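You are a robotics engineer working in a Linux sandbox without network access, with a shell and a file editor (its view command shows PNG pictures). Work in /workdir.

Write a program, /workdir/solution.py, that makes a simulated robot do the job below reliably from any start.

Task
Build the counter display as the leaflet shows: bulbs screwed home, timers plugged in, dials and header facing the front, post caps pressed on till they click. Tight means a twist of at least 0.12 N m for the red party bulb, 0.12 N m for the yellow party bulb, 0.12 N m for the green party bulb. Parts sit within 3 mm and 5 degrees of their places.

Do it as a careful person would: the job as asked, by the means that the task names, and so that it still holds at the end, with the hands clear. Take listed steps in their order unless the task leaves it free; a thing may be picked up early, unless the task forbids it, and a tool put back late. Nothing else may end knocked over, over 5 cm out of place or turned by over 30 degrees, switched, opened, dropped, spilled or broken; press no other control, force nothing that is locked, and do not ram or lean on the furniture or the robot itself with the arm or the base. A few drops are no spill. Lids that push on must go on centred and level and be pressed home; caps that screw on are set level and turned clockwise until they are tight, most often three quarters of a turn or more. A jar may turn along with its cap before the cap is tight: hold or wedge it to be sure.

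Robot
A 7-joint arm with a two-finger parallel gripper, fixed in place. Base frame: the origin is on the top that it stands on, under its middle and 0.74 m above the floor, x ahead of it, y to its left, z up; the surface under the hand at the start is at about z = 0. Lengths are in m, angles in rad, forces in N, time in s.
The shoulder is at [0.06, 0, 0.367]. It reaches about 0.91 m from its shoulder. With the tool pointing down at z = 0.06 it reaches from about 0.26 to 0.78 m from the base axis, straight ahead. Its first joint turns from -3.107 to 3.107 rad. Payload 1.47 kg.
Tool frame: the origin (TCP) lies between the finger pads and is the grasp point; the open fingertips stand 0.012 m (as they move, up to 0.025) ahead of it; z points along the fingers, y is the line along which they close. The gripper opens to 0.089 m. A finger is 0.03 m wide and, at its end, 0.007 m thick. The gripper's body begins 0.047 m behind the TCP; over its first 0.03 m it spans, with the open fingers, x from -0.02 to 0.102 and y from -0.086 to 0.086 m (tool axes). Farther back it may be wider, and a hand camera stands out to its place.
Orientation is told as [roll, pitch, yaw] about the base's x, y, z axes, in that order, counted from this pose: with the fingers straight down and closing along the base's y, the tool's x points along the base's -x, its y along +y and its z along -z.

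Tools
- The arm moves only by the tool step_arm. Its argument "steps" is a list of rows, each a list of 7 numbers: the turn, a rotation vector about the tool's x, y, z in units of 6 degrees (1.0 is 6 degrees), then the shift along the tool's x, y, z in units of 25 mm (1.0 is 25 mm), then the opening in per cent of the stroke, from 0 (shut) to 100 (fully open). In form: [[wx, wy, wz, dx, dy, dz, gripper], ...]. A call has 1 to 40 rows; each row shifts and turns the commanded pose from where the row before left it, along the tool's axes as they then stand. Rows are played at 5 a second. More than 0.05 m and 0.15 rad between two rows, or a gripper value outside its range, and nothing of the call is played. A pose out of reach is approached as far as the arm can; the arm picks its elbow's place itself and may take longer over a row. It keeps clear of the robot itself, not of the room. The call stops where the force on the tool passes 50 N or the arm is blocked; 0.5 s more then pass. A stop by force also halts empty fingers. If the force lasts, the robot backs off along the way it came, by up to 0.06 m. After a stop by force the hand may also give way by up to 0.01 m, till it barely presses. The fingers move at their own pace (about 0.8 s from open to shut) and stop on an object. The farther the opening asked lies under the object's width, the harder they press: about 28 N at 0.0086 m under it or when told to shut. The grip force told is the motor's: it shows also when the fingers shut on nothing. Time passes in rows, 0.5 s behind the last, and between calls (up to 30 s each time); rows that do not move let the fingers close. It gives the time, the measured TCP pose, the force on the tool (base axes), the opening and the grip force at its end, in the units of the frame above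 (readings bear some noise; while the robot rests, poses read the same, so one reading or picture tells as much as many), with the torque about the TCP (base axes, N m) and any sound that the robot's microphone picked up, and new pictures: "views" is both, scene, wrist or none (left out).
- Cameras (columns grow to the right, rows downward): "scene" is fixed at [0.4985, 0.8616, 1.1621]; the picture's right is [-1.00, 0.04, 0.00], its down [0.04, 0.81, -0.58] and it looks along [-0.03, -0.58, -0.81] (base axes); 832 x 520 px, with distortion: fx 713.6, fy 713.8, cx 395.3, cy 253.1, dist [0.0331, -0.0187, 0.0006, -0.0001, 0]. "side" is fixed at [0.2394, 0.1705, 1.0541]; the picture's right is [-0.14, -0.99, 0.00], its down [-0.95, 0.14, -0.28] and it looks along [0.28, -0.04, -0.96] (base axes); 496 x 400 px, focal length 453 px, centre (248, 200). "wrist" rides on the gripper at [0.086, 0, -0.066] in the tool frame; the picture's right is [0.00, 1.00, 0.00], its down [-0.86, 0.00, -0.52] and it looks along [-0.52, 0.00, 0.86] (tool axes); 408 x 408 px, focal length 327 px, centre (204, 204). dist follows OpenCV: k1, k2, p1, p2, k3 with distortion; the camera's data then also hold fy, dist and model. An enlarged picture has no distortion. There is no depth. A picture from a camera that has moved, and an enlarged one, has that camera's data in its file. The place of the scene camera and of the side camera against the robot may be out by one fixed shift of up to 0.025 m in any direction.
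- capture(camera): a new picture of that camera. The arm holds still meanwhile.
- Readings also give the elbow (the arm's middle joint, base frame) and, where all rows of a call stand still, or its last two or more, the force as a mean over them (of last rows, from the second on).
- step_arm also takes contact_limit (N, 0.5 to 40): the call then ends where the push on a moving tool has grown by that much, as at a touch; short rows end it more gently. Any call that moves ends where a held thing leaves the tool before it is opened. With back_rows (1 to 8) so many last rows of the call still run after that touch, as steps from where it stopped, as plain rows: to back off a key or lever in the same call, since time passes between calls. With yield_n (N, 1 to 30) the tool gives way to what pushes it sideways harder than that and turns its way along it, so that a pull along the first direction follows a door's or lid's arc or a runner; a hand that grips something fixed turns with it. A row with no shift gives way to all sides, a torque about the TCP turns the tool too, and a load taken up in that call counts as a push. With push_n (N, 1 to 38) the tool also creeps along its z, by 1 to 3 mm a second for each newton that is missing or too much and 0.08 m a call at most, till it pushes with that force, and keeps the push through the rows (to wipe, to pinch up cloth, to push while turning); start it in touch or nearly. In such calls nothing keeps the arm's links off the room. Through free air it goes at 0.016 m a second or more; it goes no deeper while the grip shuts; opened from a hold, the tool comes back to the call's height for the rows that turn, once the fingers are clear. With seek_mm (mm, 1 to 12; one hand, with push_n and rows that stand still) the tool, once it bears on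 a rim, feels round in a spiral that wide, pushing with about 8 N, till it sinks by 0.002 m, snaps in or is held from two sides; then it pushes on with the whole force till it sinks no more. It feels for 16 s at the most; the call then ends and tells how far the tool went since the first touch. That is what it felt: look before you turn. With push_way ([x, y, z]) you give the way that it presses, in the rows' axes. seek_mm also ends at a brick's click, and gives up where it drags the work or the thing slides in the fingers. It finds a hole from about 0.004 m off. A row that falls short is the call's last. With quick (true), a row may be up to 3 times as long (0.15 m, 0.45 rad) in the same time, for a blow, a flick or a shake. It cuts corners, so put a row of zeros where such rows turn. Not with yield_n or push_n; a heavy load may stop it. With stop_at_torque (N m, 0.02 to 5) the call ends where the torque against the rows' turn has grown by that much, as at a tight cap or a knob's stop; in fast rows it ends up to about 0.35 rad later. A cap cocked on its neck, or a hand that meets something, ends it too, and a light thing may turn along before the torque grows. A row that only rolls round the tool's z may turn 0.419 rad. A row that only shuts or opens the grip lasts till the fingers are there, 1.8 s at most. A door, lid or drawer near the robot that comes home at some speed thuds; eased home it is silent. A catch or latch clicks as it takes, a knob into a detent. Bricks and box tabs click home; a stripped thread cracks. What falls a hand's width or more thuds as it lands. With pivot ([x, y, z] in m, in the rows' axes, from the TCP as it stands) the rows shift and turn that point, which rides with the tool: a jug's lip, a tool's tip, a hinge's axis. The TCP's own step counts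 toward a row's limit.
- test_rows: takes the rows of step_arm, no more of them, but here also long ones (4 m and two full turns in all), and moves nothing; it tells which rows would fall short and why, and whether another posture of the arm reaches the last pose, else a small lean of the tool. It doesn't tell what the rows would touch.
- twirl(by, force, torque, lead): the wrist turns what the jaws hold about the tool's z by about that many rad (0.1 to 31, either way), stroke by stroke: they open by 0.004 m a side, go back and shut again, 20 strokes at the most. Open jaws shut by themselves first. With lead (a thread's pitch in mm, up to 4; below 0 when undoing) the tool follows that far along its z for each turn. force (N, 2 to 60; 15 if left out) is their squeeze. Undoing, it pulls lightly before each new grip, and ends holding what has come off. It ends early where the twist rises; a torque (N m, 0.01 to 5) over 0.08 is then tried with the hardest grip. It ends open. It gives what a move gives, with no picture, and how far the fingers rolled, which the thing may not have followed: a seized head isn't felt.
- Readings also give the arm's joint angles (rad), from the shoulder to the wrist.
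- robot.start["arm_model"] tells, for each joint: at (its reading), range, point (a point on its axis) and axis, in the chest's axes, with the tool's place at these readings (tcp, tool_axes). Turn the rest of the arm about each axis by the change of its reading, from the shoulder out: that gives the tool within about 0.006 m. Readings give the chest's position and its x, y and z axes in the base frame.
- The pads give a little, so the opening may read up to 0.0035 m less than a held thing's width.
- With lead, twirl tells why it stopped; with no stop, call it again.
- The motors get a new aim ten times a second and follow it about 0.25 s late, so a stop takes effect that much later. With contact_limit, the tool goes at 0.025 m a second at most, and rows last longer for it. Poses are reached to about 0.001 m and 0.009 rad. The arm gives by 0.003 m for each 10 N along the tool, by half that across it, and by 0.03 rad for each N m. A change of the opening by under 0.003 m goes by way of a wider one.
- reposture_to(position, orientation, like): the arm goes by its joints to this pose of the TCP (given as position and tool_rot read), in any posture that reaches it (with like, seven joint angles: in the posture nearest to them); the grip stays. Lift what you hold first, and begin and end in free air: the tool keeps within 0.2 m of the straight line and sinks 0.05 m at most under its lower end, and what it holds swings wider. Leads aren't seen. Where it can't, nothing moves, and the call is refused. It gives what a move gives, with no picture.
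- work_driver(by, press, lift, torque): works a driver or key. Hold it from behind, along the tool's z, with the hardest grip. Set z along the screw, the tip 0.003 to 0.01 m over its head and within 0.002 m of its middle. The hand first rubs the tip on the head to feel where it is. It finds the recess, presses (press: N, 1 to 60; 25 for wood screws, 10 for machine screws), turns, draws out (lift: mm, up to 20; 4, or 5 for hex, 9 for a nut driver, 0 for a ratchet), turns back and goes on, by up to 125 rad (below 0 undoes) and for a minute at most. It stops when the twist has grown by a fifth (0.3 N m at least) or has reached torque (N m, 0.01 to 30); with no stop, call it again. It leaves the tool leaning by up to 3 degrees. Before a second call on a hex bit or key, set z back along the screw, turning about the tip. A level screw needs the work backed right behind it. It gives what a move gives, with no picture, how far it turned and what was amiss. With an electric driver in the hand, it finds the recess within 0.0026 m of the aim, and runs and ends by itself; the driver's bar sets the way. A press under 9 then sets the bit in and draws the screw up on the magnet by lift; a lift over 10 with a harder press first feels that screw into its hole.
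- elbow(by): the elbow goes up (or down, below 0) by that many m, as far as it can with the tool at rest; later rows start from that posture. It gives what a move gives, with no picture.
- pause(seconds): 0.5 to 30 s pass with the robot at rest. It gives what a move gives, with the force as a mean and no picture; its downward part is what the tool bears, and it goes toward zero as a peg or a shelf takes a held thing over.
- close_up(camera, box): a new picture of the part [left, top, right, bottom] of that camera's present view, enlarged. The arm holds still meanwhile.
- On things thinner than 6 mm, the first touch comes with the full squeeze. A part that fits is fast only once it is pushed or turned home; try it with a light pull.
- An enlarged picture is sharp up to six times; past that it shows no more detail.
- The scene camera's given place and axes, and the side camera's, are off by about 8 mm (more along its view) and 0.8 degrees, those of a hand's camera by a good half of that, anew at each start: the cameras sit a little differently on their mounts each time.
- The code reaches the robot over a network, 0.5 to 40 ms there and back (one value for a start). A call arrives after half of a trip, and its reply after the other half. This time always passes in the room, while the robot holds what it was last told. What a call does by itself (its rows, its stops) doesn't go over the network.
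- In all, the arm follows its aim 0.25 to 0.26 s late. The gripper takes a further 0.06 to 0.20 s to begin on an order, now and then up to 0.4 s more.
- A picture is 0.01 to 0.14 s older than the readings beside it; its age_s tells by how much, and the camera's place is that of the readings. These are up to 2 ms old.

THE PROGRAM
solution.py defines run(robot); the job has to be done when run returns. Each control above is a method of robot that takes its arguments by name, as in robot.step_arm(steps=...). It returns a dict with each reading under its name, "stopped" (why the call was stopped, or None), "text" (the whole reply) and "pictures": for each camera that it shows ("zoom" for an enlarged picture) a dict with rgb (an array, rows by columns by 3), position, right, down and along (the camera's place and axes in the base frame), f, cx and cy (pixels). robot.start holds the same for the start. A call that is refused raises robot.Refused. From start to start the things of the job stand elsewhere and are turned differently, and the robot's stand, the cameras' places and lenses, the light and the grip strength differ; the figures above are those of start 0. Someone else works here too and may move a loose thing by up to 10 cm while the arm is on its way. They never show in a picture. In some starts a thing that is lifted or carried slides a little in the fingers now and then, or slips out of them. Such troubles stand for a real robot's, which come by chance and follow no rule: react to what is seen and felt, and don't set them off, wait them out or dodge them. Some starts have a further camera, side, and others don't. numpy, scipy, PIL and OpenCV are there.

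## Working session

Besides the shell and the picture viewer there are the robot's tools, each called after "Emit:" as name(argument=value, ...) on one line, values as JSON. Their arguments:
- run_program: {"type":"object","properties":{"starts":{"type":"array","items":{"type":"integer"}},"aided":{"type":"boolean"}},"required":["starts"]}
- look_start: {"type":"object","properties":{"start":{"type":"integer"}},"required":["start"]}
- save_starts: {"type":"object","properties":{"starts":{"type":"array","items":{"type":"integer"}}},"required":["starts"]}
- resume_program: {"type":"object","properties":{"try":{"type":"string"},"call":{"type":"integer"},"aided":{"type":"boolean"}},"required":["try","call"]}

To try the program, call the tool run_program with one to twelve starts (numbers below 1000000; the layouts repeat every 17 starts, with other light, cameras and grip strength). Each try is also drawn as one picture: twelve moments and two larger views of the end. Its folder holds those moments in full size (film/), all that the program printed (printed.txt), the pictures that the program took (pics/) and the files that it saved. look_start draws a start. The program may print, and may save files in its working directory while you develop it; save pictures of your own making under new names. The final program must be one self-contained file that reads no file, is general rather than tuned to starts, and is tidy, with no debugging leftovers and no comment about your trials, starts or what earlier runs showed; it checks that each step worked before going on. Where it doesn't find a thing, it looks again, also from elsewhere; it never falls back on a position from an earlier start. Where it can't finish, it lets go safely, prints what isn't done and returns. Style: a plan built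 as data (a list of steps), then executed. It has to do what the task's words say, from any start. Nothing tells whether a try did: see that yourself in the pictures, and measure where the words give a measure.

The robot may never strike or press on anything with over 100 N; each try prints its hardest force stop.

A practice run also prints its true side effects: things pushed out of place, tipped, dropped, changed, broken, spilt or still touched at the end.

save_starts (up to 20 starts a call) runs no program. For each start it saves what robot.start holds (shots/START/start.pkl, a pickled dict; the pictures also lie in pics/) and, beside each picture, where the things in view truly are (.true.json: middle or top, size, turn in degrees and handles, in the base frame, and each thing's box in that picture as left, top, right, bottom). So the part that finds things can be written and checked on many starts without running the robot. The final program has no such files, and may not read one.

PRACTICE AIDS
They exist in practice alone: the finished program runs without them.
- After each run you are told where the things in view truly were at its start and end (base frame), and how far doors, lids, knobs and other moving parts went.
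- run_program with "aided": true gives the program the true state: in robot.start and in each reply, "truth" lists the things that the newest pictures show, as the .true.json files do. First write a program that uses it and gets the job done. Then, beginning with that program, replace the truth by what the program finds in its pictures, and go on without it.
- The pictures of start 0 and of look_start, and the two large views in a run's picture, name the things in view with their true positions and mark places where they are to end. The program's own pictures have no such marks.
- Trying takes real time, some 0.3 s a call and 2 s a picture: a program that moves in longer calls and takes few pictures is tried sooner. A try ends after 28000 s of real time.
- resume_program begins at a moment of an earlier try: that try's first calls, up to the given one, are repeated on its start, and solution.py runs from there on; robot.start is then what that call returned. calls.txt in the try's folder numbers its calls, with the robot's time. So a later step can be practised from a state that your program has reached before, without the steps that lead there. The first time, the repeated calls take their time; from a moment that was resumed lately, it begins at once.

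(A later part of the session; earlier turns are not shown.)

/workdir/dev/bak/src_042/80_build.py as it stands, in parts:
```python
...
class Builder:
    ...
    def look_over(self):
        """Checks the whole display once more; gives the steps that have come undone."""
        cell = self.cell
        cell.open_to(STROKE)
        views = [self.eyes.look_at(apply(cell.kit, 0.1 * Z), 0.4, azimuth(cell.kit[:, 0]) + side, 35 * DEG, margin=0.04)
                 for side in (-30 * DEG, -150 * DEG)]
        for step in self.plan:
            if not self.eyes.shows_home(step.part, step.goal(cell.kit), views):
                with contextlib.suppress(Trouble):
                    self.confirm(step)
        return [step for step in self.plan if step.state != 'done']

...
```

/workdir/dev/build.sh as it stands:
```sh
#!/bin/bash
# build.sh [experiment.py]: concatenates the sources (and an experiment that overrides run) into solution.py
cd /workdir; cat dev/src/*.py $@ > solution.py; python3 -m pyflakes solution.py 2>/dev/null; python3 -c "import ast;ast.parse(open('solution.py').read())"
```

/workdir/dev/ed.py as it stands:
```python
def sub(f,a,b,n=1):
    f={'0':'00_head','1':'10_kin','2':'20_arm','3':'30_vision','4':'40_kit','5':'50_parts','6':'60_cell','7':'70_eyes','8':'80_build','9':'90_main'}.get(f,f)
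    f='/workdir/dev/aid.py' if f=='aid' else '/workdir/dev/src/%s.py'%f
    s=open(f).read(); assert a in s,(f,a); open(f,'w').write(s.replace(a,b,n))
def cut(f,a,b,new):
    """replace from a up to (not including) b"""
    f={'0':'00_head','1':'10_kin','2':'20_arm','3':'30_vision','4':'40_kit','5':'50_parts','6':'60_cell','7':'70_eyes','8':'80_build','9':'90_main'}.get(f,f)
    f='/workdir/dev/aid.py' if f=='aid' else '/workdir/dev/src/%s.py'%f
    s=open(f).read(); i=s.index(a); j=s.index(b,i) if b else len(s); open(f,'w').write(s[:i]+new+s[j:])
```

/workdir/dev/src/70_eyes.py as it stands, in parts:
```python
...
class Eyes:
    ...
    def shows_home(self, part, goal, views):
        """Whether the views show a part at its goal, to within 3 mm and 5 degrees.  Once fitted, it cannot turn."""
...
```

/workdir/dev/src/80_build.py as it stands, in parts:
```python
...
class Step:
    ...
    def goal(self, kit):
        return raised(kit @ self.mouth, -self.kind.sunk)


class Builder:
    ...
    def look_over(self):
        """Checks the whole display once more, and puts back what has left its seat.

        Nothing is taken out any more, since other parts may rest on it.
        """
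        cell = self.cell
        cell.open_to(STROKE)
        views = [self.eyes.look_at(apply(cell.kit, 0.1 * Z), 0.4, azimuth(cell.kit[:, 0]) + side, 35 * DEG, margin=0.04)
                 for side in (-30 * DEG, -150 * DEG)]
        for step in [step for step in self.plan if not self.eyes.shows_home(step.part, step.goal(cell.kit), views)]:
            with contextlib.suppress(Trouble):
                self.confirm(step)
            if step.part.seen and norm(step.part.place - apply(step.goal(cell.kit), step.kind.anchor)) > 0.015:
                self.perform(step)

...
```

View /workdir/runs/050_start211/film.png

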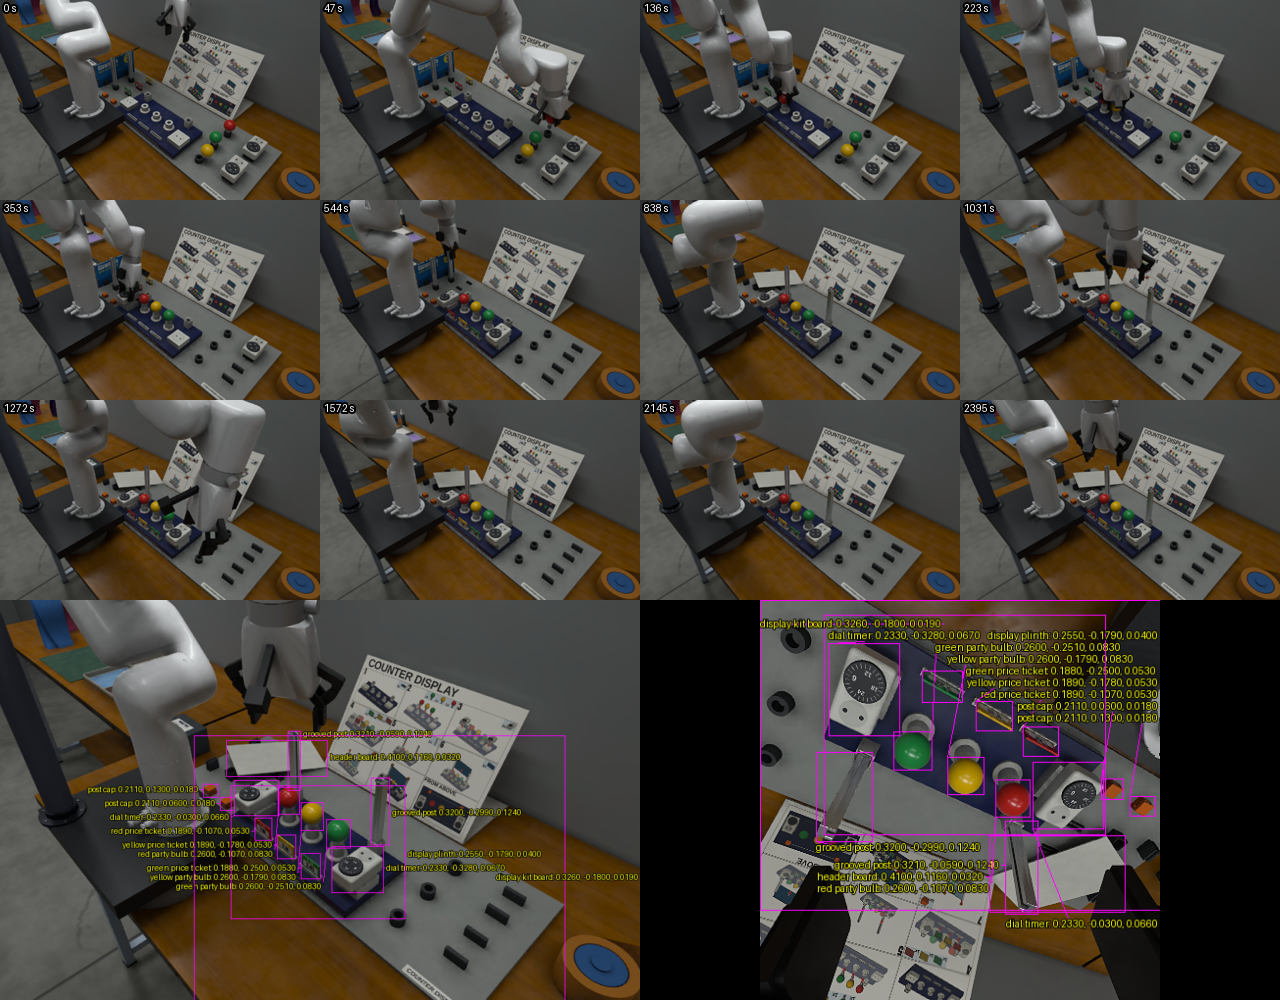

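```bash
cd /workdir; cat dev/src/70_eyes.py
```

```text
# ---------------------------------------------------------------- looking with the hand camera

CLOSING_IN = (0.003, 0.002, 0.0012, 0.0007, 0.0005)


def is_sound(result, support=0.5):
    return result.support > support and result.count >= 20


def settle(views, kind, guess, slide):
    """The pose of a part that lies near the guess and in the same way, and the fit."""
    pivot, play, along = guess @ pose(kind.anchor), kind.play, 0.01
    if tilt_of(guess) > 0.3:
        pivot, play = pose(pivot[:3, 3]), (1e-4, 1e-4, 1e-4, 0.2)
    elif isinstance(kind, Card) and abs(unit(apply(inv(pivot), views[0].pose[:3, 3]))[1]) < 0.25:
        along = 0.0002
    return fit_pose(views, kind.outline, guess, (along, 0.01, play[0]), play[1:], CLOSING_IN, slide, pivot)


def recognise(views, kind, guesses, refine, trust=1.15):
    """Refines the guesses, trusting the later ones less; gives the best pose and its fit, or None."""
    best, least = None, 0
    for found, result in map(refine, guesses):
        if is_sound(result) and result.merit > least and all(kind.faces_right(view, found) for view in views):
            best, least = (found, result), trust * result.merit
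    return best


def likeness(view, kind, T, reach):
    """A quick measure of how well the part shows within reach of T."""
    seen = inv(view.pose) @ T
    shape = kind.outline(inv(seen)[:3, 3])[::2]
    shape = shape[view.sees(apply(T, shape[:, :3]))]
    if len(shape) < 10:
        return -1
    scale = view.focal[0] / apply(seen, kind.anchor)[2]
    return best_shift(view, shape, *edge_pixels(view, shape, seen), reach * scale, 8)[1] * len(shape) ** 0.3


def peaks(view, kind, marks):
    """The middles of the patches in which the marks of a part crowd, the densest first."""
    scale = view.focal[0] / norm(view.on_level(view.centre, 0.04) - view.pose[:3, 3])
    marks = cv2.GaussianBlur(marks, (0, 0), kind.blur * scale)
    span = scale * norm(np.ptp(kind.balls[:, :3], axis=0))
    pixels = np.stack(np.meshgrid(*map(np.arange, view.size)), -1)
    for _ in range(12):
        top = np.unravel_index(marks.argmax(), marks.shape)
        if marks[top] < 0.04:
            return
        near = norm(pixels - pixels[top], axis=2) < max(0.8 * span, 2 * kind.blur * scale)
        labels = cv2.connectedComponents((near & (marks > 0.4 * marks[top])).astype(np.uint8))[1]
        patch = labels == labels[top]
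        yield pixels[patch].mean(0)
        marks[cv2.GaussianBlur(patch.astype(np.float32), (0, 0), kind.blur * scale) > 0.05] = 0


class Sieve:
    """Finds the poses of a part that some views suggest, by rating a great many at once."""
    WAYS, SIGHTS, CHANCE = 16, unit(np.random.default_rng(0).normal(size=(300, 3))), np.random.default_rng(1)

    def __init__(self, kind, views, weights):
        self.kind, self.views = kind, views
        shapes = [kind.outline(kind.anchor + 0.25 * sight) for sight in self.SIGHTS]
        self.sizes = np.array([len(shape) for shape in shapes]) ** 0.3
        shapes = np.array([shape[np.linspace(0, len(shape) - 1, 40).astype(int)] for shape in shapes], np.float32)
        self.points = shapes[..., :3] - kind.anchor.astype(np.float32)
        planes = np.cross(self.points - 0.25 * self.SIGHTS[:, None], shapes[..., 3:6])
        self.tangents = shapes[..., 3:6] * np.sign((planes * shapes[..., 6:9]).sum(-1, keepdims=True), dtype=np.float32)
        mixes, sorts = np.unique(shapes[..., 9:].reshape(-1, 4), axis=0, return_inverse=True)
        self.layers = self.WAYS * sorts.reshape(shapes.shape[:2])
        self.traces = [np.dstack([self.trace(view, mix[:3], mix[3]) for mix in mixes]) * weight[..., None]
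                       for view, weight in zip(views, weights)]

    def trace(self, view, mix, either):
        """For each pixel and each outward direction: how clearly an edge of that sort shows."""
        rgb = cv2.GaussianBlur(view.rgb, (0, 0), 1.0)
        down, right = np.gradient(rgb @ mix) / (12 + rgb.mean(-1))
        angles = np.linspace(0, 2 * np.pi, self.WAYS, endpoint=False, dtype=np.float32)
        fall = -right[..., None] * np.cos(angles) - down[..., None] * np.sin(angles)
        aslant = np.abs(np.roll(fall, self.WAYS // 4, axis=2))
        return np.sqrt(ramp((np.abs(fall) if either else fall) - 1.5 * aslant, 0.004, 0.06))

    @staticmethod
    def spread(trace, reach):
        """Lets each edge count within a reach, in pixels, but only as far as it stands out from its surroundings."""
        size = int(2 * reach) | 1
        near = cv2.blur(cv2.dilate(trace, np.ones((size, size))), (size, size))
        return near - cv2.blur(near, (6 * size, 6 * size))

    def rate(self, maps, rotations, places):
        """How well the part shows in each of these rotations, with its anchor at these places."""
        scores = 0
        for view, layers in zip(self.views, maps):
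            sights = (np.einsum('ni,nij->nj', view.pose[:3, 3] - places, rotations) @ self.SIGHTS.T).argmax(1)
            turned = (rotations.transpose(0, 2, 1) @ view.pose[:3, :3]).astype(np.float32)
            points = self.points[sights] @ turned + apply(inv(view.pose), places)[:, None].astype(np.float32)
            (x, y, z), (u, v, w) = np.moveaxis(points, 2, 0), np.moveaxis(self.tangents[sights] @ turned, 2, 0)
            ways = np.rint(np.arctan2(z * u - x * w, y * w - z * v) * (self.WAYS / 2 / np.pi)).astype(int) % self.WAYS
            column, row = (np.clip(across / z * float(focal) + float(middle) + 0.5, 0, size - 1).astype(int)
                           for across, focal, middle, size in zip((x, y), view.focal, view.centre, view.size))
            scores = scores + layers[row, column, self.layers[sights] + ways].mean(1) * self.sizes[sights]
        return scores

    def scatter(self, centre, level, count):
        """Random poses round a point: a quarter rest on the level, the rest are turned any way, on it or above."""
        kind, chance = self.kind, self.CHANCE
        rests = np.array([rest[:3, :3] for _, rest in kind.rests])[chance.integers(len(kind.rests), size=count)]
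        rests = Rotation.from_rotvec(chance.uniform(0, 2 * np.pi, (count, 1)) * Z).as_matrix() @ rests
        leaning = np.arange(count) % 4 > 0
        rotations = np.where(leaning[:, None, None], Rotation.random(count, chance).as_matrix(), rests)
        heights = np.max([np.abs(rotations[:, 2]) @ half + rounding - rotations[:, 2] @ (B[:3, 3] - kind.anchor)
                          for B, half, rounding in kind.blocks], axis=0)
        return rotations, np.c_[centre[:2] + 1.3 * kind.blur * chance.normal(size=(count, 2)),
                                level + heights + leaning * chance.uniform(0, 0.04, count)]

    def guesses(self, centre, level):
        """The likeliest poses round a point; ever fewer of them climb on ever sharper maps."""
        kind, chance = self.kind, self.CHANCE
        rotations, places = self.scatter(centre, level, 150000)
        lever = np.ptp(kind.balls[:, :3], axis=0).max() / 2 + 0.01
        for tolerance, count, rounds in ((0.004, 1500, 60), (0.002, 250, 120), (0.001, 60, 160)):
            maps = [self.spread(trace, tolerance * view.focal[0] / norm(centre - view.pose[:3, 3]))
                    for view, trace in zip(self.views, self.traces)]
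            scores = np.concatenate([self.rate(maps, rotations[i:i + 2000], places[i:i + 2000])
                                     for i in range(0, len(places), 2000)])
            best = np.argsort(-scores)[:count]
            rotations, places, scores = rotations[best], places[best], scores[best]
            for _ in range(rounds):
                turn, shift = chance.normal(size=(2, count, 3)) * tolerance * chance.uniform(0.2, 2, (count, 1))
                turned, shifted = Rotation.from_rotvec(turn / lever).as_matrix() @ rotations, places + shift
                rating = self.rate(maps, turned, shifted)
                better = rating > scores
                rotations[better], places[better], scores[better] = turned[better], shifted[better], rating[better]
        found = []
        for i in np.argsort(-scores):
            T = pose(places[i], Rotation.from_matrix(rotations[i]).as_rotvec()) @ pose(-kind.anchor)
            if not any(is_near(kind.nearest(T, other), other, 0.005, 12 * DEG) for other in found):
                found.append(T)
        return found[:5]


def make_out(views, kind, guesses):
    """The pose near one of the guesses that the views bear out best, and the fit; or None."""
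    def refine(guess):
        return fit_pose(views, kind.outline, guess, 0.01, 0.2, CLOSING_IN, pivot=guess @ pose(kind.anchor))

    best, _ = max(map(refine, guesses), key=lambda pair: pair[1].merit)
    return recognise(views, kind, best @ np.array(kind.lookalike), refine, 1.0)


class Eyes:
    """Finds the kit and its parts, and sees how a part lies in the hand."""

    def __init__(self, cell):
        self.cell, self.arm = cell, cell.arm
        self.mount, self.balance = np.eye(4), 1.0
        self.blemishes = []

    def view(self, box=None):
        view = View(self.arm.picture(box), self.mount, self.balance)
        view.fingers = moved(self.arm.tool, finger_blocks(self.arm.gap))
        if self.cell.held:
            self.cell.held.pose = self.arm.tool @ self.cell.hold
        return view

    def focus(self, view, part=None):
        """Sets what may hide a part, or else the plinth, in this view."""
        cell = self.cell
        view.screens = view.fingers + cell.part_blocks(part)
        if part:
            view.screens += moved(cell.kit, PLINTH) + moved(cell.board, BOARD[1:])
        return view

    def viewpoints(self, point, distance, sides, slant, part, margin):
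        """The few best poses of the tool for a view of a point."""
        cell = self.cell
        aim = apply(CAMERA_IN_TOOL, distance * unit(np.array((0, -0.08, 1))))
        ways = np.array(list(itertools.product(np.arange(12) * 30 * DEG, np.array((-20, -5, 10, 25)) * DEG)))
        poses = np.array([hand_pose(point, *way) @ pose(-aim) for way in ways])
        costs = cell.rate(poses[:, None], self.arm.balls(), cell.blocks(), margin)
        costs += 2 * np.abs(27 * DEG - ways[:, 1] - slant)
        if sides is not None:
            costs += 1.5 * np.abs(wrap(ways[:, :1] - sides)).min(1)
        if part:
            spots = apply(part.pose, part.kind.balls[:, :3])
            costs += [3 * screened(eye, spots, cell.blocks(part)).mean() for eye in (poses @ CAMERA_IN_TOOL)[:, :3, 3]]
        return [poses[i] for i in np.argsort(costs)[:4] if np.isfinite(costs[i])]

    def look_at(self, point, distance, sides=None, slant=20 * DEG, part=None, margin=0.015):
        """A view of a point, if it can be had from that distance, one of those azimuths and at that slant."""
        for farther in (0, 0.06, 0.13, 0.22):
            for goal in self.viewpoints(point, distance + farther, sides, slant, part, margin):
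                try:
                    self.cell.travel(goal)
                    return self.view()
                except Lost:
                    raise
                except Trouble:
                    continue
        raise Trouble('there is no place to look from')

    def glance(self):
        """The kit's rough pose from the fixed cameras; the arm makes way for them if it has to."""
        arm = self.arm
        cameras = [name for name in ('scene', 'side') if name in arm.robot.start['pictures']]
        for swing in (0, 0.9, -0.9, 0.01):
            if swing:
                self.cell.travel(hand_pose((0.06 + 0.33 * np.cos(swing), 0.33 * np.sin(swing), 0.42), swing))
            for name in cameras + ['wrist']:
                kit = find_plinth(View(arm.robot.capture(camera=name)['pictures'][name]))
                if kit is not None:
                    yield kit

    def survey(self, homes):
        """Finds the kit, measures the hand camera's mount on the plinth, and looks where the parts are."""
        cell = self.cell
        for kit in self.glance():
            self.lay_out(kit, homes)
            first = self.look_at(apply(kit, 0.05 * Z), 0.38, slant=10 * DEG, margin=0.06)
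            kit = find_plinth(first)
            if kit is not None:
                break
        else:
            raise Trouble('the plinth is not to be seen')
        self.lay_out(kit, homes)
        self.balance = white_balance(first, kit)
        views, heading = [first], azimuth(kit[:, 0])
        for at, distance, side, slant in (((0.27, 0.07, 0.05), 0.34, 180, 15), ((0.13, 0, 0.06), 0.17, 90, 30),
                                          ((0, -0.01, 0.06), 0.19, 200, 30), ((-0.13, 0, 0.06), 0.17, 0, 30),
                                          ((-0.27, 0.07, 0.08), 0.36, 0, 20)):
            views.append(self.look_at(apply(cell.kit, at), distance, heading + side * DEG, slant * DEG, margin=0.03))
            self.align(views)
        if self.align(views).support < 0.5:
            raise Trouble('the pictures of the plinth do not agree')
        self.lay_out(cell.kit, homes)
        overviews = [views[1] if apply(inv(cell.kit), part.place)[0] > 0 else views[-1] for part in cell.parts]
        for part, view in zip(cell.parts, overviews):
            self.track(part, view)
        for part, view in zip(cell.parts, overviews):
            if not part.seen:
                self.search(part, view)
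        if all(part.seen for part in cell.parts):
            self.blemishes = [(view, cv2.dilate(self.marks(view), np.ones((5, 5)))) for view in views[:2] + views[-1:]]

    def lay_out(self, kit, homes):
        self.cell.kit = self.cell.board = kit
        self.cell.parts = [Part(kind, kit @ home) for kind, home in homes]

    def align(self, views):
        """Refines the kit's pose and the camera's mount on all views so far."""
        for view in views:
            self.focus(view)
        self.cell.kit, self.mount, result = calibrate(
            views, self.cell.kit, self.mount, (0.01, 0.01, 1e-5, 1e-5, 1e-5, 0.03), (0.005,) * 3 + (0.012,) * 3, 0.012)
        for view in views:
            view.pose = view.given @ self.mount
        return result

    def check_plinth(self, view):
        """Follows the plinth if it has shifted a little; False if it is not where it was."""
        kit, result = fit_pose([self.focus(view)], plinth_outline, self.cell.kit, (0.002, 0.002, 1e-6),
                               (1e-6, 1e-6, 0.003), (0.003, 0.0015, 0.0008, 0.0005))
        if result.support > 0.5 and result.count > 40:
            self.cell.move_kit(kit)
        return result.support > 0.5 or result.tried < 40

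    def refind_plinth(self):
        cell = self.cell
        for side in np.arange(3) * 120 * DEG:
            view = self.focus(self.look_at(apply(cell.kit, 0.05 * Z), 0.34, side, 10 * DEG, margin=0.04))
            fits = [fit_pose([view], plinth_outline, guess, (0.01, 0.01, 1e-6), (1e-6, 1e-6, 0.05),
                             (0.005, 0.003, 0.002, 0.001, 0.0006), 0.02) for guess in [cell.kit] + plinth_guesses(view)]
            kit, result = max(fits, key=lambda pair: pair[1].merit)
            if result.support > 0.55 and result.count > 40:
                return cell.move_kit(kit)
        raise Trouble('the plinth is not to be seen')

    def track(self, part, view):
        """Whether a view shows the part about where it was; its pose is then brought up to date."""
        kind, views = part.kind, [self.focus(view, part)]
        guesses = kind.bedded(part.pose, self.cell.level(part.place)) @ np.array(kind.doubts)
        found = recognise(views, kind, guesses, lambda guess: settle(views, kind, guess, 0.008))
        part.seen = (bool(found) and is_sound(found[1], 0.65 if tilt_of(found[0]) < 0.3 else 0.55)
                     and self.is_possible(part, found[0]))
        if part.seen:
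            part.pose = found[0]
        return part.seen

    def unclaimed(self, view, part=None):
        """A picture of how likely a stray part is to show at each pixel, given the known things."""
        cell, eye = self.cell, view.pose[:3, 3]
        pixels = np.stack(np.meshgrid(np.arange(1, view.size[0], 3), np.arange(1, view.size[1], 3)), -1)
        points = view.on_level(pixels, -0.003).reshape(-1, 3)

        def shadow(blocks, operation=cv2.MORPH_DILATE):
            mask = screened(eye, points, blocks).reshape(pixels.shape[:2])
            return cv2.morphologyEx(mask.astype(np.uint8), operation, np.ones((4, 4)))

        known = shadow(view.fingers + STAND + moved(cell.board, BACKDROP[:2]) + cell.part_blocks(part))
        if not (part and part.kind.colour):
            known |= shadow(moved(cell.kit, FITTINGS + ROSES) + moved(cell.board, BOARD[1:] + LABEL))
            for B, half, _ in moved(cell.kit, PLINTH[-1:]) + moved(cell.board, BOARD[:1]):
                known |= shadow([(B, half, 0)], cv2.MORPH_GRADIENT)
                known |= shadow([(raised(B, half[2]), half * (1, 1, 0.01), 0)], cv2.MORPH_GRADIENT)
            for earlier, blemishes in self.blemishes:
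                known |= earlier.look_up(blemishes, view.on_level(pixels, BOARD_TOP)) > 0.3
        return cv2.resize((1 - known) * (0.3 + 0.7 * shadow(moved(cell.board, BOARD[:1]))), tuple(view.size))

    def marks(self, view, part=None):
        """A picture of what hints at a stray part: its colour, or else the edges of something grey."""
        if part and part.kind.colour:
            return part.kind.colour.paint(view.rgb) * self.unclaimed(view, part)
        light = np.log(view.rgb.mean(-1) + 15)
        sharp, soft = (np.hypot(*np.gradient(cv2.GaussianBlur(light, (0, 0), size))) for size in (1.0, 4.0))
        grey = cv2.dilate(ramp(view.rgb.min(-1) / (view.rgb.max(-1) + 10), 0.6, 0.7), np.ones((5, 5)))
        return ramp(sharp - soft, 0.005, 0.015) * grey * self.unclaimed(view, part)

    def study(self, part, centre):
        """Looks from several sides at what lies near a point; True if that is the part, whose pose is then known.

        A cap that lies on its side gets a further look, at one end, to tell its mouth from its top.
        """
        kind, views, pixels = part.kind, [], []
        for side in (0, 120 * DEG, 240 * DEG):
            aim = np.r_[centre[:2], max(centre[2], kind.anchor[2])]
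            view = self.focus(self.look_at(aim, 0.19 + kind.anchor[2], side, 30 * DEG), part)
            pixel = next((pixel for pixel in peaks(view, kind, self.marks(view, part))
                          if norm(view.on_level(pixel, centre[2]) - centre) < 0.04 + kind.anchor[2]), None)
            if pixel is not None:
                views, pixels = views + [view], pixels + [pixel]
                centre = meeting(views, pixels, centre)
            if not views:
                return False
            if len(views) > 1 and self.identify(part, views, centre):
                if isinstance(kind, Cap) and abs(part.pose[2, 2]) < 0.6:
                    ends = azimuth(part.pose[:, 2]) + np.array((0, np.pi))
                    views.append(self.focus(self.look_at(part.place, 0.16, ends, 50 * DEG, part), part))
                    self.identify(part, views, part.place)
                return True
        return False

    def identify(self, part, views, centre):
        """Whether some views, each of which may be a little off, show the part near a point.

        It is only taken to lean if that fits clearly better and there is something to lean on.
        """
        kind = part.kind
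        sieve = Sieve(kind, views, [np.float32(0.4 + 0.6 * (self.unclaimed(view, part) > 0.15)) for view in views])
        found = make_out(views, kind, sieve.guesses(centre, self.cell.level(centre)))
        if found:
            level = self.cell.level(apply(found[0], kind.anchor))
            resting = settle(views, kind, kind.bedded(found[0], level, 4), 0.002)
            propped = room(found[0][None], kind.balls, self.cell.props(part, level))[0] < 0.008
            T, result = resting if resting[1].merit > (0.85 if propped else 0.6) * found[1].merit else found
            result.count = max(result.count, sum(fit_pose([view], kind.outline, T, 0.001, 1e-4, CLOSING_IN[2:])[1].count
                                                 for view in views))
            if is_sound(result, 0.8 if len(views) < 3 else 0.59) and self.is_possible(part, T):
                part.pose, part.seen = kind.bedded(nearest(T, kind.twins, part.pose), level), True
        return part.seen

    def is_possible(self, part, T):
        """Whether a part can be at this pose: near the board, not sunk into anything, and not in another's place."""
        cell, place, balls = self.cell, apply(T, part.kind.anchor), part.kind.balls
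        solids = [TABLE] + moved(cell.kit, PLINTH[-1:]) + moved(cell.board, BOARD[:1])
        return (cell.is_near_board(place) and room(T[None], balls, solids)[0] > -0.007
                and all(norm(place - other.place) > 0.012 for other in cell.parts if other.seen and other is not part))

    def spot(self, part, view, tried):
        """Studies the places in a view that hint at a part, but for those already tried; True if it is found."""
        for pixel in itertools.islice(peaks(view, part.kind, self.marks(view, part)), 3):
            point = view.on_level(pixel, 0.035)
            if self.cell.is_near_board(point) and all(norm(point - other) > 0.03 for other in tried):
                tried.append(point)
                if self.study(part, point):
                    return True
        return False

    def search(self, part, view=None):
        """Looks for a part: in the given view, from round where it was, and then all over the board."""
        cell, tried, part.seen = self.cell, [], False
        near = np.r_[part.place[:2], 0.04]
        stations = sorted((apply(cell.board, (x, y, 0.04)) for y in (0.1, -0.15) for x in (-0.35, 0, 0.35)),
                          key=lambda point: norm(point - near))
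        for i, point in enumerate([None] * bool(view) + [near] * 2 + stations):
            with contextlib.suppress(Trouble):
                if point is not None:
                    cell.open_to(STROKE)
                    view = self.look_at(point, 0.28 + part.kind.anchor[2] if point is near else 0.38, 2.2 * i, 15 * DEG)
                if self.track(part, view) or self.spot(part, view, tried):
                    return

    def retrace(self, part, haunts):
        """Looks whether a part that left the fingers right over one of its haunts has dropped into it."""
        fallen = raised(part.pose, self.cell.level(part.place) - part.pose[2, 3])
        for T in haunts:
            if norm((T - fallen)[:2, 3]) < 0.02:
                part.pose = T
                self.cell.open_to(STROKE)
                if self.track(part, self.look_at(part.place, 0.2 + part.kind.anchor[2], slant=40 * DEG, part=part)):
                    return
        part.pose = fallen

    def face(self, part):
        """Looks at the face of a standing card, since its edge does not show where it is along its length."""
        if tilt_of(part.pose) > 0.3:
            return
        kind, believed = part.kind, part.pose
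        view = self.look_at(part.place, 0.16 + 2.5 * kind.anchor[2], azimuth(believed[:, 0]) + FACES, 40 * DEG, part)
        if not self.track(part, view):
            part.pose = max((believed @ pose(share * kind.HALF * X) for share in np.linspace(-1, 1, 25)),
                            key=lambda T: likeness(view, kind, T, 0.006))
        if not (part.seen or self.track(part, view)):
            part.pose = believed
            self.search(part, view)

    def review(self, point):
        """Looks whether the loose parts round a point are still where they were."""
        self.cell.open_to(STROKE)
        view = self.look_at(point, 0.3)
        near = [part for part in self.cell.parts if not part.fitted and norm(part.place - point) < 0.13]
        for part in [part for part in near if not self.track(part, view)]:
            self.search(part, view)

    def check_hold(self, view, rolls):
        """Measures how the part lies between the pads, where it can slide down and turn."""
        cell, part, tool = self.cell, self.cell.held, self.arm.tool
        kind, seen, view = part.kind, inv(self.arm.camera @ self.mount), self.focus(view, part)
        plumb = pose(0.012 * Z, np.arctan2(-tool[2, 0], -tool[2, 2]) * Y)
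        free = (0.002 * kind.sway, 0.0002, 0.003, 0.001 + 0.2 * max(rolls), kind.sway / 8, 0.001)

        def shifted(hold, values):
            return plumb @ nudge(values) @ inv(plumb) @ hold

        def measure(views, hold, reaches, slide=0.0):
            result = fit([(self.focus(each, part), kind.outline, lambda values: seen @ shifted(hold, values))
                          for each in views], free, reaches, slide)
            return shifted(hold, result.values), result

        def rating(pair):
            change = inv(plumb) @ pair[0] @ inv(cell.hold) @ plumb
            across, _, down = change[:3, 3]
            doubt = 25 * (abs(across) + max(-down, 0)) + 4 * abs(down) + 0.5 * norm(turn_of(change))
            return pair[1].merit * pair[1].support * (1 - doubt)

        swings = np.linspace(-kind.sway, kind.sway, 17)
        trials = [shifted(cell.hold, (0, 0, slide, roll, swing, 0))
                  for roll in rolls for slide in (0, 0.006, 0.012, 0.018) for swing in swings]
        trials.sort(key=lambda trial: -likeness(view, kind, tool @ trial, 0.004))
        fits = ([measure([view], cell.hold, (0.0012, 0.0012, 0.0007))]
                + [measure([view], trial, (0.002, 0.0012, 0.0007), 0.004) for trial in trials[:8]])
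        hold, result = max(fits, key=rating)
        if is_sound(result):
            points = apply(tool @ hold, kind.outline(inv(seen @ hold)[:3, 3])[:, :3])
            points = points[view.sees(points)]
            rows = view.project(points)[:, 1]
            views = [view, self.view(view.box_around(points[rows < rows.min() + 60], 25))]
            trials = [trial for trial, _ in fits] + [shifted(trial, (0, 0, 0, 0, swing / 7, 0))
                                                     for trial in (cell.hold, hold) for swing in swings[1::2]]
            closer, result = max((measure(views, trial, (0.001, 0.0006, 0.0004)) for trial in trials), key=rating)
            cell.carry(part, closer if is_sound(result, 0.4) else hold)

    def shows_home(self, part, goal, views):
        """Whether the views show a part at its goal, to within 3 mm and 5 degrees.  Once fitted, it cannot turn."""
        kind, views = part.kind, [self.focus(view, part) for view in views]
        goal = nearest(goal, kind.alike + kind.twins, part.pose)
        guesses = [goal] if part.fitted else nearest(goal, kind.misfits, part.pose) @ np.array(kind.misfits)
        found = recognise(views, kind, guesses, lambda guess: fit_pose(
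            views, kind.outline, guess, (0.0001, 0.0001, 0.006), kind.wobble, (0.004, *CLOSING_IN)))
        part.seen = bool(found)
        if part.seen:
            part.pose = found[0]
        return part.seen and misplacement(kind, part.pose, goal) < 1

    def inspect(self, part, goal):
        """Looks, from several sides if need be, whether a part is at its goal."""
        kind, views = part.kind, []
        for sides in kind.sights:
            distance = 0.13 + 2 * kind.anchor[2] * (1 + 0.7 * bool(views))
            part.seen = True
            views.append(self.look_at(apply(goal, kind.anchor), distance, azimuth(goal[:, 0]) + sides, 45 * DEG, part))
            if self.shows_home(part, goal, views):
                return True
        return False


def misplacement(kind, T, goal):
    """How far a part is from its place, as a share of what is allowed.  It cannot lie deeper than its seat."""
    x, y, z = apply(T, kind.anchor) - apply(goal, kind.anchor)
    return max(norm((x, y, max(z, 0))) / 0.003, apart(T, goal)[1] / (5 * DEG))
```

```bash
cd /workdir; ls runs | cut -d_ -f1 | uniq -c | tail -32 | tr '\n' ';'; echo; for r in runs/0{2,3,4,5}*; do if grep -q "slide in the header\|display is built" $r/printed.txt; then echo $r; fi; done | wc -l; grep -h "left the fingers" runs/0{2,3,4,5}*/printed.txt | sed 's/:.*//; s/ the [a-z]* / /' | sort | uniq -c; grep -l "header: the part has left" runs/*/printed.txt; grep -H -B4 -A6 "header: the part has left" runs/0{1,2,3,4}*/printed.txt | cut -c1-230 | grep -v "nowhere" | head -70
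```

```text
      1 016;      4 017;      2 019;      4 020;      2 021;      6 022;      6 023;      1 024;      1 025;      6 026;      6 029;      4 030;      8 031;      1 032;      8 033;      8 034;      1 035;      2 036;     12 037;      1 038;      1 039;      1 040;      1 041;     12 042;     12 043;      1 044;     12 045;      6 046;      1 047;      1 048;      1 049;     12 050;
101
     15 plug in timer
     15 press on cap
      3 screw in bulb
      1 slide in the header
     32 slot in ticket
     19 stand up post
runs/050_start211/printed.txt
```

```bash
cd /workdir; grep -h "left the fingers" runs/0{37,42,43,45,50}*/printed.txt | sed 's/:.*//' | sort | uniq -c; grep -H -B5 -A3 "post: the part has left" runs/0{37,42,43,45}*/printed.txt | cut -c6-220 | sed 's/printed.txt//' | head -90; cat dev/brief.py
```

```text
      3 plug in the left timer
      1 press on the left cap
      2 press on the right cap
      1 slide in the header
      2 slot in the red ticket
      3 slot in the yellow ticket
      8 stand up the right post
037_start107/- choose 339  lean 11 seat 12 roll 0 w 16 
037_start107/- spot 343 grooved post True err [-0.2  0.4 -0.6] yaw 0 tilt 0.1/0 sup 0.89 n 73
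037_start107/-  ~heard 348 step_arm thud
037_start107/-  ~stopped 348 step_arm stopped in row 19: the held thing left the tool; the commanded pose is now the measured one
037_start107/-  ~moved 348 step_arm t=668 grooved post [-326.  131.  188.] -> [-119.  212.   56.] yaw -135.0 134.0 tilt 62 tcp [-44. 132. 333.]
037_start107/:stand up the right post: the part has left the fingers
037_start107/- spot 351 grooved post False err [ 72.5  53.9 -27.5] yaw -118 tilt 8.8/0 sup 0.24 n 21
037_start107/- study 351 - 357 grooved post True at [-119.  179.   35.] views 3 err [ 0.5  2.  -0.3] yaw -5 tilt 63.7/62 sup 0.63 n 230 cpu 34
037_start107/- find 351 grooved post True err [ 0.5  2.  -0.3] yaw -5 tilt 63.7/62 cpu 34.5

037_start108/- choose 325  lean 0 seat 0 roll 0 w 16 
037_start108/- spot 329 grooved post True err [-1.2  0.2 -0.4] yaw 2 tilt 0.6/0 sup 0.85 n 73
037_start108/-  ~heard 334 step_arm thud
037_start108/-  ~stopped 334 step_arm stopped in row 33: the held thing left the tool; the commanded pose is now the measured one
037_start108/-  ~moved 334 step_arm t=641 grooved post [-325.  130.  188.] -> [ 35. 140.  17.] yaw -133.0 123.0 tilt 90 tcp [-22. 148. 356.]
037_start108/:stand up the right post: the part has left the fingers
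037_start108/- spot 337 grooved post False err [-55.8   7.8  80.5] yaw -17 tilt 0.3/90 sup 0.33 n 30
037_start108/- study 337 - 343 grooved post False at [ 19. 149.  35.] views 3 err [-55.8   7.8  80.5] yaw -17 tilt 0.3/90 sup 0.16 n 48 cpu 31
037_start108/- find 337 grooved post False err [-55.8   7.8  80.5] yaw -17 tilt 0.3/90 cpu 31.2

043_start163/- choose 353  lean 0 seat 0 roll 0 w 16 
043_start163/- spot 357 grooved post True err [-1.9  0.8 -0.6] yaw 0 tilt 1.6/0 sup 0.88 n 81
043_start163/-  ~heard 362 step_arm thud
043_start163/-  ~stopped 362 step_arm stopped in row 24: the held thing left the tool; the commanded pose is now the measured one
043_start163/-  ~moved 362 step_arm t=592 grooved post [-325.  130.  188.] -> [-152.  164.   98.] yaw -135.0 155.0 tilt 1 tcp [-110.  166.  347.]
043_start163/:stand up the right post: the part has left the fingers
043_start163/- spot 365 grooved post False err [42.8  2.2 -0.5] yaw -16 tilt 1.0/0 sup 0.10 n 9
043_start163/- study 365 - 369 grooved post True at [-144.  144.   35.] views 2 err [ 0.7  0.4 -0.5] yaw -1 tilt 0.0/0 sup 0.91 n 193 cpu 3
043_start163/- find 365 grooved post True err [ 0.7  0.4 -0.5] yaw -1 tilt 0.0/0 cpu 3.5

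043_start170/- choose 369  lean 12 seat 12 roll 0 w 16 
043_start170/- spot 373 grooved post True err [-0.3 -0.7 -0.6] yaw -1 tilt 0.1/0 sup 0.94 n 77
043_start170/-  ~heard 378 step_arm thud
043_start170/-  ~stopped 378 step_arm stopped in row 17: the held thing left the tool; the commanded pose is now the measured one
043_start170/-  ~moved 378 step_arm t=603 grooved post [-325.  130.  186.] -> [-214.  208.   17.] yaw -136.0 79.0 tilt 90 tcp [-76. 137. 331.]
043_start170/:stand up the right post: the part has left the fingers
043_start170/- spot 381 grooved post False err [ 43.7  60.5 -27.7] yaw -105 tilt 9.3/0 sup 0.24 n 21
043_start170/- study 381 - 387 grooved post True at [-192.  183.   35.] views 3 err [-0.2 -0.9  0. ] yaw 0 tilt 90.0/90 sup 0.65 n 202 cpu 7
043_start170/- find 381 grooved post True err [-0.2 -0.9  0. ] yaw 0 tilt 90.0/90 cpu 7.4
"""compact view of a run's log: only what is out of the ordinary"""
import sys,re,glob,os
LIM=int(os.environ.get('LIM',3))
import numpy as np
def vec(l,key):
    m=re.search(key+r' \[([^\]]*)\]',l);return np.array(m.group(1).split(),float) if m else np.zeros(3)
for r in sys.argv[1:]:
  for d in sorted(glob.glob('/workdir/runs/%03d_start%s'%(int(r.split(':')[0]),(r+':*').split(':')[1]))):
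    print('#####',d);head=head0=None;CNT={};began=False;pend=[];streak=0
    for l in open(d+'/printed.txt'):
        l=re.sub(r' +',' ',l.rstrip());s=l.strip()
        if not s: continue
        if s.startswith('=='): head=head0=s;began=True;continue
        w=s.split()[0];show=True
        if w=='spot': show=(' False ' in s and began) or (' True ' in s and np.abs(vec(s,'err')).max()>(2 if began else 8))
        elif w=='hold': show=np.abs(vec(s,'err')).max()>1.5 or np.abs(vec(s,'shift')).max()>2.5 or np.abs(vec(s,'turn')).max()>3
        elif w=='confirm': show=' False ' in s or 'views 1' not in s or float(s.split()[5])>0.7 or np.abs(vec(s,'true off')).max()>1.5
        elif w=='choose': show='stopover' in s
        elif w=='stroke': show=np.abs(vec(s,'F')).max()>6
        elif w=='tight': show=False
        elif w in('find','study'): show=' False ' in s or np.abs(vec(s,'err')).max()>(7 if w=='find' else 2)
        elif w=='sunk': a=s.split();show=abs(float(a[2])-float(a[4]))>(5 if a[4]=='19.0' else 2)
        elif w=='plinth': show=np.abs(vec(s,'plinth')).max()>1.3
        elif w=='~heard': show='snap' not in s
        elif w=='align': show=float(s.split()[3])<0.85
        elif w=='touch': show=not(head and ('ticket' in head or 'header' in head) and abs((vec(s,'foot')-vec(s,'goal'))[2])<0.9 and 2.5<abs((vec(s,'foot')-vec(s,'goal'))[0])<10)
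        if 'torque grew' in s: show=False
        if w in('spot','find','study') and ' False ' in s:
            streak+=1;show=show and streak<6 and w!='find' and not(w=='spot' and streak>1)
        elif 'nowhere' not in s:
            if streak>5: print('   (%d failed looks)'%streak)
            streak=0
        if w=='~heard' and 'thud' in s: show=False
        l=l.replace('; the commanded pose is now the measured one','').replace(' step_arm','').replace(' price','').replace(' party','')
        if show:
            key=(head0,w if w[0]=='~' or w in('stroke','touch','spot','find','study','hold','confirm') else s);CNT[key]=CNT.get(key,0)+1;show=CNT[key]<=LIM
        if show:
            if head: print(head);head=None
            print(l[:175])
```

```bash
cd /workdir; tail -50 runs/050_start208/calls.txt | tr '\n' ';'; ls runs/050_start208/pics | tail -30 | tr '\n' ' '; cat dev/util.py | head -40; cat dev/mont.py
```

```text
464 732.5 s capture;465 732.9 s test_rows;466 733.0 s test_rows;467 733.9 s step_arm;468 736.2 s reposture_to;469 737.9 s step_arm;470 738.0 s capture;471 741.1 s step_arm;472 742.2 s step_arm;473 744.4 s step_arm;474 746.0 s step_arm;475 750.9 s step_arm;476 752.6 s step_arm;477 752.7 s capture;478 752.9 s close_up;479 754.5 s step_arm;480 756.9 s step_arm;481 758.7 s step_arm;482 759.8 s step_arm;483 761.1 s step_arm;484 762.7 s reposture_to;485 762.7 s capture;486 764.1 s step_arm;487 766.8 s reposture_to;488 766.8 s capture;489 770.5 s reposture_to;490 770.5 s capture;491 773.8 s reposture_to;492 775.1 s step_arm;493 775.1 s capture;494 777.0 s step_arm;495 778.2 s reposture_to;496 779.1 s step_arm;497 779.1 s capture;498 780.6 s step_arm;499 783.9 s reposture_to;500 784.8 s step_arm;501 784.9 s capture;502 786.1 s step_arm;503 788.6 s reposture_to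;504 789.5 s step_arm;505 789.6 s capture;506 791.6 s step_arm;507 795.4 s reposture_to;508 796.3 s step_arm;509 796.4 s capture;510 799.2 s reposture_to;511 799.2 s capture;512 802.3 s reposture_to;513 802.3 s capture;506_zoom.json 506_zoom.png 513_wrist.json 513_wrist.png 520_wrist.json 520_wrist.png 527_wrist.json 527_wrist.png 528_zoom.json 528_zoom.png 535_wrist.json 535_wrist.png 538_wrist.json 538_wrist.png 540_wrist.json 540_wrist.png 544_wrist.json 544_wrist.png 548_wrist.json 548_wrist.png 552_wrist.json 552_wrist.png 556_wrist.json 556_wrist.png 560_wrist.json 560_wrist.png 562_wrist.json 562_wrist.png 564_wrist.json 564_wrist.png import sys,pickle,time,json,glob; sys.path.insert(0,'/workdir')
from solution import *
from PIL import Image
np.set_printoptions(suppress=True,precision=2,linewidth=170)
def draw(view,items,k=1,gamma=.7):
    im=cv2.resize((255*(view.rgb.clip(0,255)/255)**gamma).astype('uint8'),None,fx=k,fy=k,interpolation=cv2.INTER_CUBIC)
    for outline,T in items:
        E=outline(apply(inv(T),view.pose[:3,3]));P=apply(T,E[:,:3])
        for (x,y),v in zip(view.project(P),view.sees(P)):
            if abs(x)<5000 and abs(y)<5000: cv2.circle(im,(int(((x+.5)*k-.5)*16),int(((y+.5)*k-.5)*16)),14,(255,0,255) if v else (0,200,255),-1,cv2.LINE_AA,4)
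    return im
def tile(ims,cols,out='/tmp/m.png'):
    h=max(i.shape[0] for i in ims);w=max(i.shape[1] for i in ims);M=np.zeros((h*((len(ims)+cols-1)//cols),w*cols,3),'uint8')
    for n,i in enumerate(ims): M[n//cols*h:n//cols*h+i.shape[0],n%cols*w:n%cols*w+i.shape[1]]=i
    Image.fromarray(M).save(out)
LAYOUT={**{s:(.4428,.0809,-135) for s in(0,1,5,8,9,16)},**{s:(.4074,.0452,-135) for s in(6,10,11)},**{s:(.256,.12,-90) for s in(2,4)},**{s:(.256,.32,-90) for s in(3,12,13,15)},7:(.256,-.18,-90),14:(.256,.02,-90)}
def true_kit(s):
    x,y,a=LAYOUT[s%17];return pose((x,y,0),a*DEG*Z)
def draw_match(view,kind,T,size=400):
    seen=inv(view.pose)@T;P,found,N,good=match_edges(view,kind.outline,seen,.0005);at=view.pixels(apply(seen,P));miss=((at-found)*N).sum(1)
    k=4;im=draw(view,[],k)
    for p,g,m in zip(at,good,miss): cv2.circle(im,tuple(np.rint((p+.5)*k-.5).astype(int).tolist()),3,(0,255,0) if g and abs(m)<1 else (255,0,0) if not g else (0,80,255),-1)
    c=(at.max(0)+at.min(0))/2;h=np.ptp(at,axis=0).max()*.55+8;x,y=np.clip((c-h)*k,0,None).astype(int)
    return cv2.resize(im[y:y+int(2*h*k),x:x+int(2*h*k)],(size,size),interpolation=cv2.INTER_AREA)
import sys
from PIL import Image, ImageDraw
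def mont(files,out,cols=4,w=480,crop=True):
    ims=[]
    for f in files:
        im=Image.open(f).convert('RGB')
        if crop and im.width>im.height:
            d=(im.width-im.height)//2; im=im.crop((d,0,d+im.height,im.height))
        h=int(w*im.height/im.width); im=im.resize((w,h),Image.LANCZOS)
        ImageDraw.Draw(im).text((3,3),f.split('/')[-1],fill=(255,255,0)); ims.append(im)
    h=max(i.height for i in ims); rows=(len(ims)+cols-1)//cols
    M=Image.new('RGB',(cols*w,rows*h))
    for i,im in enumerate(ims): M.paste(im,(i%cols*w,i//cols*h))
    M.save(out)
if __name__=='__main__':
    mont(sys.argv[4:],'/tmp/m.png',int(sys.argv[1]),int(sys.argv[2]),sys.argv[3]=='c')
```

```bash
cd /workdir/dev; python3 - <<'E'
from ed import *
sub('8','''        Nothing is taken out any more, since other parts may rest on it.
        """''','''        Nothing is taken out any more, since other parts may rest on it.  The posts are largely hidden by now; the caps
        show where they are.
        """''')
sub('8','''        for step in [step for step in self.plan if not self.eyes.shows_home(step.part, step.goal(cell.kit), views)]:
''','''        for step in self.plan:
            if isinstance(step.kind, Post) or self.eyes.shows_home(step.part, step.goal(cell.kit), views):
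                continue
''')
E
cd ..; bash dev/build.sh dev/aid.py
```

```text
(no output)
```

Emit:
run_program(starts=[203,207,208,209,211,212,213,214,215,216,217,218], aided=true)

```text
start 203: the program ran to its end; ended at 742 s after 468 calls; force stops 0; side effects: none; picture: runs/051_start203/film.png
truly, at the start (base frame, m): grooved post middle [0.694, 0.289, 0.098], turned -135.0 degrees; grooved post middle [0.764, 0.218, 0.098], turned -135.0 degrees; header board middle [0.786, 0.296, 0.074], turned -45.0 degrees; red price ticket middle [0.697, 0.172, 0.027], turned -135.0 degrees; yellow price ticket middle [0.747, 0.123, 0.027], turned -135.0 degrees; green price ticket middle [0.648, 0.222, 0.027], turned -135.0 degrees; post cap middle [0.654, 0.33, 0.018], turned -10.0 degrees; post cap middle [0.581, 0.282, 0.018], turned -135.0 degrees; red party bulb middle [0.383, -0.206, 0.048], turned -135.0 degrees; yellow party bulb middle [0.27, -0.062, 0.048], turned -60.0 degrees; green party bulb middle [0.319, -0.142, 0.048], turned -135.0 degrees; dial timer middle [0.199, -0.185, 0.04], turned -135.0 degrees; dial timer middle [0.306, -0.267, 0.04], turned -138.0 degrees; display leaflet middle [0.683, -0.16, 0.133], turned -135.0 degrees; display plinth middle [0.443, 0.081, 0.04], turned -135.0 degrees; display kit board middle [0.492, 0.031, 0.019], turned -135.0 degrees
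truly, at the end (base frame, m): grooved post middle [0.573, 0.118, 0.124], turned -135.0 degrees; grooved post middle [0.403, -0.051, 0.124], turned 45.0 degrees; header board middle [0.489, 0.034, 0.135], turned -135.0 degrees; red price ticket middle [0.446, 0.178, 0.053], turned -135.0 degrees; yellow price ticket middle [0.395, 0.127, 0.053], turned -135.0 degrees; green price ticket middle [0.344, 0.076, 0.053], turned -135.0 degrees; post cap middle [0.403, -0.051, 0.212], turned -135.0 degrees; post cap middle [0.573, 0.118, 0.212], turned -135.0 degrees; red party bulb middle [0.496, 0.128, 0.083], turned -73.0 degrees; yellow party bulb middle [0.445, 0.077, 0.083], turned -46.0 degrees; green party bulb middle [0.394, 0.026, 0.083], turned -103.0 degrees; dial timer middle [0.321, -0.008, 0.066], turned -135.0 degrees; dial timer middle [0.532, 0.201, 0.066], turned -135.0 degrees; display plinth middle [0.442, 0.08, 0.04], turned -135.0 degrees; display kit board middle [0.492, 0.031, 0.019], turned -135.0 degrees
                                                                                                                                                                                                                                                                                                                                                                                                                                                                                                                                                                                                                                                                                                                                                                                                                                                                                                                                                                                                                                                                                                                                                                                                                                                                                                                                                                                                            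                                                                                                                                                                                                                                                                                                                                                                                                                                                                                                                                                                                                                                                                                                                                                                                                                                                                                                                                                                                                                                                                                plinth moved [ 1.6 -1. ] worst (1.4, 'right timer') [] NOT DONE [] [] calls 468 real 601 cpu 64 pics 77

start 207: the program ran to its end; ended at 834 s after 518 calls; force stops 0; side effects: none; picture: runs/051_start207/film.png
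truly, at the start (base frame, m): grooved post middle [0.286, 0.645, 0.098], turned -90.0 degrees; grooved post middle [0.386, 0.645, 0.098], turned -90.0 degrees; header board middle [0.346, 0.715, 0.074], turned 0.0 degrees; red price ticket middle [0.371, 0.565, 0.027], turned -90.0 degrees; yellow price ticket middle [0.441, 0.565, 0.027], turned -90.0 degrees; green price ticket middle [0.301, 0.565, 0.027], turned -90.0 degrees; post cap middle [0.211, 0.63, 0.018], turned -90.0 degrees; post cap middle [0.211, 0.56, 0.018], turned -90.0 degrees; red party bulb middle [0.436, 0.068, 0.048], turned 159.0 degrees; yellow party bulb middle [0.236, 0.08, 0.048], turned -89.0 degrees; green party bulb middle [0.326, 0.075, 0.048], turned -90.0 degrees; dial timer middle [0.254, 0.032, 0.035], turned 126.0 degrees; dial timer middle [0.398, -0.031, 0.04], turned 12.0 degrees; display plinth middle [0.256, 0.32, 0.04], turned -90.0 degrees; display kit board middle [0.326, 0.32, 0.019], turned -90.0 degrees
truly, at the end (base frame, m): grooved post middle [0.319, 0.44, 0.124], turned -89.0 degrees; grooved post middle [0.321, 0.2, 0.124], turned 91.0 degrees; header board middle [0.32, 0.32, 0.135], turned -89.0 degrees; red price ticket middle [0.188, 0.391, 0.053], turned -90.0 degrees; yellow price ticket middle [0.189, 0.318, 0.053], turned -89.0 degrees; green price ticket middle [0.189, 0.246, 0.053], turned -90.0 degrees; post cap middle [0.321, 0.2, 0.212], turned -179.0 degrees; post cap middle [0.319, 0.44, 0.212], turned -179.0 degrees; red party bulb middle [0.259, 0.391, 0.083], turned -155.0 degrees; yellow party bulb middle [0.259, 0.319, 0.083], turned -87.0 degrees; green party bulb middle [0.26, 0.247, 0.083], turned -59.0 degrees; dial timer middle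 [0.234, 0.172, 0.066], turned -89.0 degrees; dial timer middle [0.231, 0.468, 0.066], turned -89.0 degrees; display plinth middle [0.254, 0.319, 0.04], turned -89.0 degrees; display kit board middle [0.326, 0.32, 0.019], turned -90.0 degrees
                                                                                                                                                                                                                                                                                                                                                                                                                                                                                                                                                                                                                                                                                                                                                                                                                                                                                                                                                                                                                                                                                                                                                                                                                                                                                                                                                                                                                                                                                                                                                                                                                                                                                                                                                                                                                                                                                                                                                                                                                                                                                                                                                                                                                                             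                                                                                                                                                                                                                                                plinth moved [ 0.5 -1.7] worst (2.1, 'left timer') [] NOT DONE [] [] calls 518 real 644 cpu 78 pics 93

start 208: the program ran to its end; ended at 735 s after 462 calls; force stops 0; side effects: none; picture: runs/051_start208/film.png
truly, at the start (base frame, m): grooved post middle [0.286, 0.445, 0.098], turned -90.0 degrees; grooved post middle [0.386, 0.445, 0.098], turned -90.0 degrees; header board middle [0.346, 0.515, 0.074], turned 0.0 degrees; red price ticket middle [0.371, 0.365, 0.027], turned -90.0 degrees; yellow price ticket middle [0.441, 0.365, 0.027], turned -90.0 degrees; green price ticket middle [0.301, 0.365, 0.027], turned -90.0 degrees; post cap middle [0.218, 0.443, 0.018], turned 75.0 degrees; post cap middle [0.22, 0.342, 0.018], turned -111.0 degrees; red party bulb middle [0.416, -0.125, 0.048], turned -90.0 degrees; yellow party bulb middle [0.236, -0.125, 0.048], turned -90.0 degrees; green party bulb middle [0.326, -0.125, 0.048], turned -90.0 degrees; dial timer middle [0.271, -0.24, 0.04], turned -90.0 degrees; dial timer middle [0.39, -0.213, 0.036], turned 171.0 degrees; display plinth middle [0.256, 0.12, 0.04], turned -90.0 degrees; display kit board middle [0.326, 0.12, 0.019], turned -90.0 degrees; display leaflet middle [0.597, 0.118, 0.133], turned -90.0 degrees
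truly, at the end (base frame, m): grooved post middle [0.321, 0.24, 0.124], turned -90.0 degrees; grooved post middle [0.321, 0.0, 0.124], turned 90.0 degrees; header board middle [0.322, 0.12, 0.135], turned -90.0 degrees; red price ticket middle [0.189, 0.192, 0.053], turned -90.0 degrees; yellow price ticket middle [0.189, 0.12, 0.053], turned -90.0 degrees; green price ticket middle [0.19, 0.049, 0.053], turned -90.0 degrees; post cap middle [0.321, 0.24, 0.212], turned 0.0 degrees; post cap middle [0.321, 0.0, 0.212], turned 180.0 degrees; red party bulb middle [0.26, 0.192, 0.083], turned -29.0 degrees; yellow party bulb middle [0.26, 0.12, 0.083], turned -28.0 degrees; green party bulb middle [0.26, 0.048, 0.083], turned -57.0 degrees; dial timer middle [0.233, 0.269, 0.066], turned -90.0 degrees; dial timer middle [0.234, -0.028, 0.066], turned -90.0 degrees; display plinth middle [0.255, 0.12, 0.04], turned -90.0 degrees; display kit board middle [0.326, 0.12, 0.019], turned -90.0 degrees; display leaflet middle [0.597, 0.118, 0.133], turned -90.0 degrees
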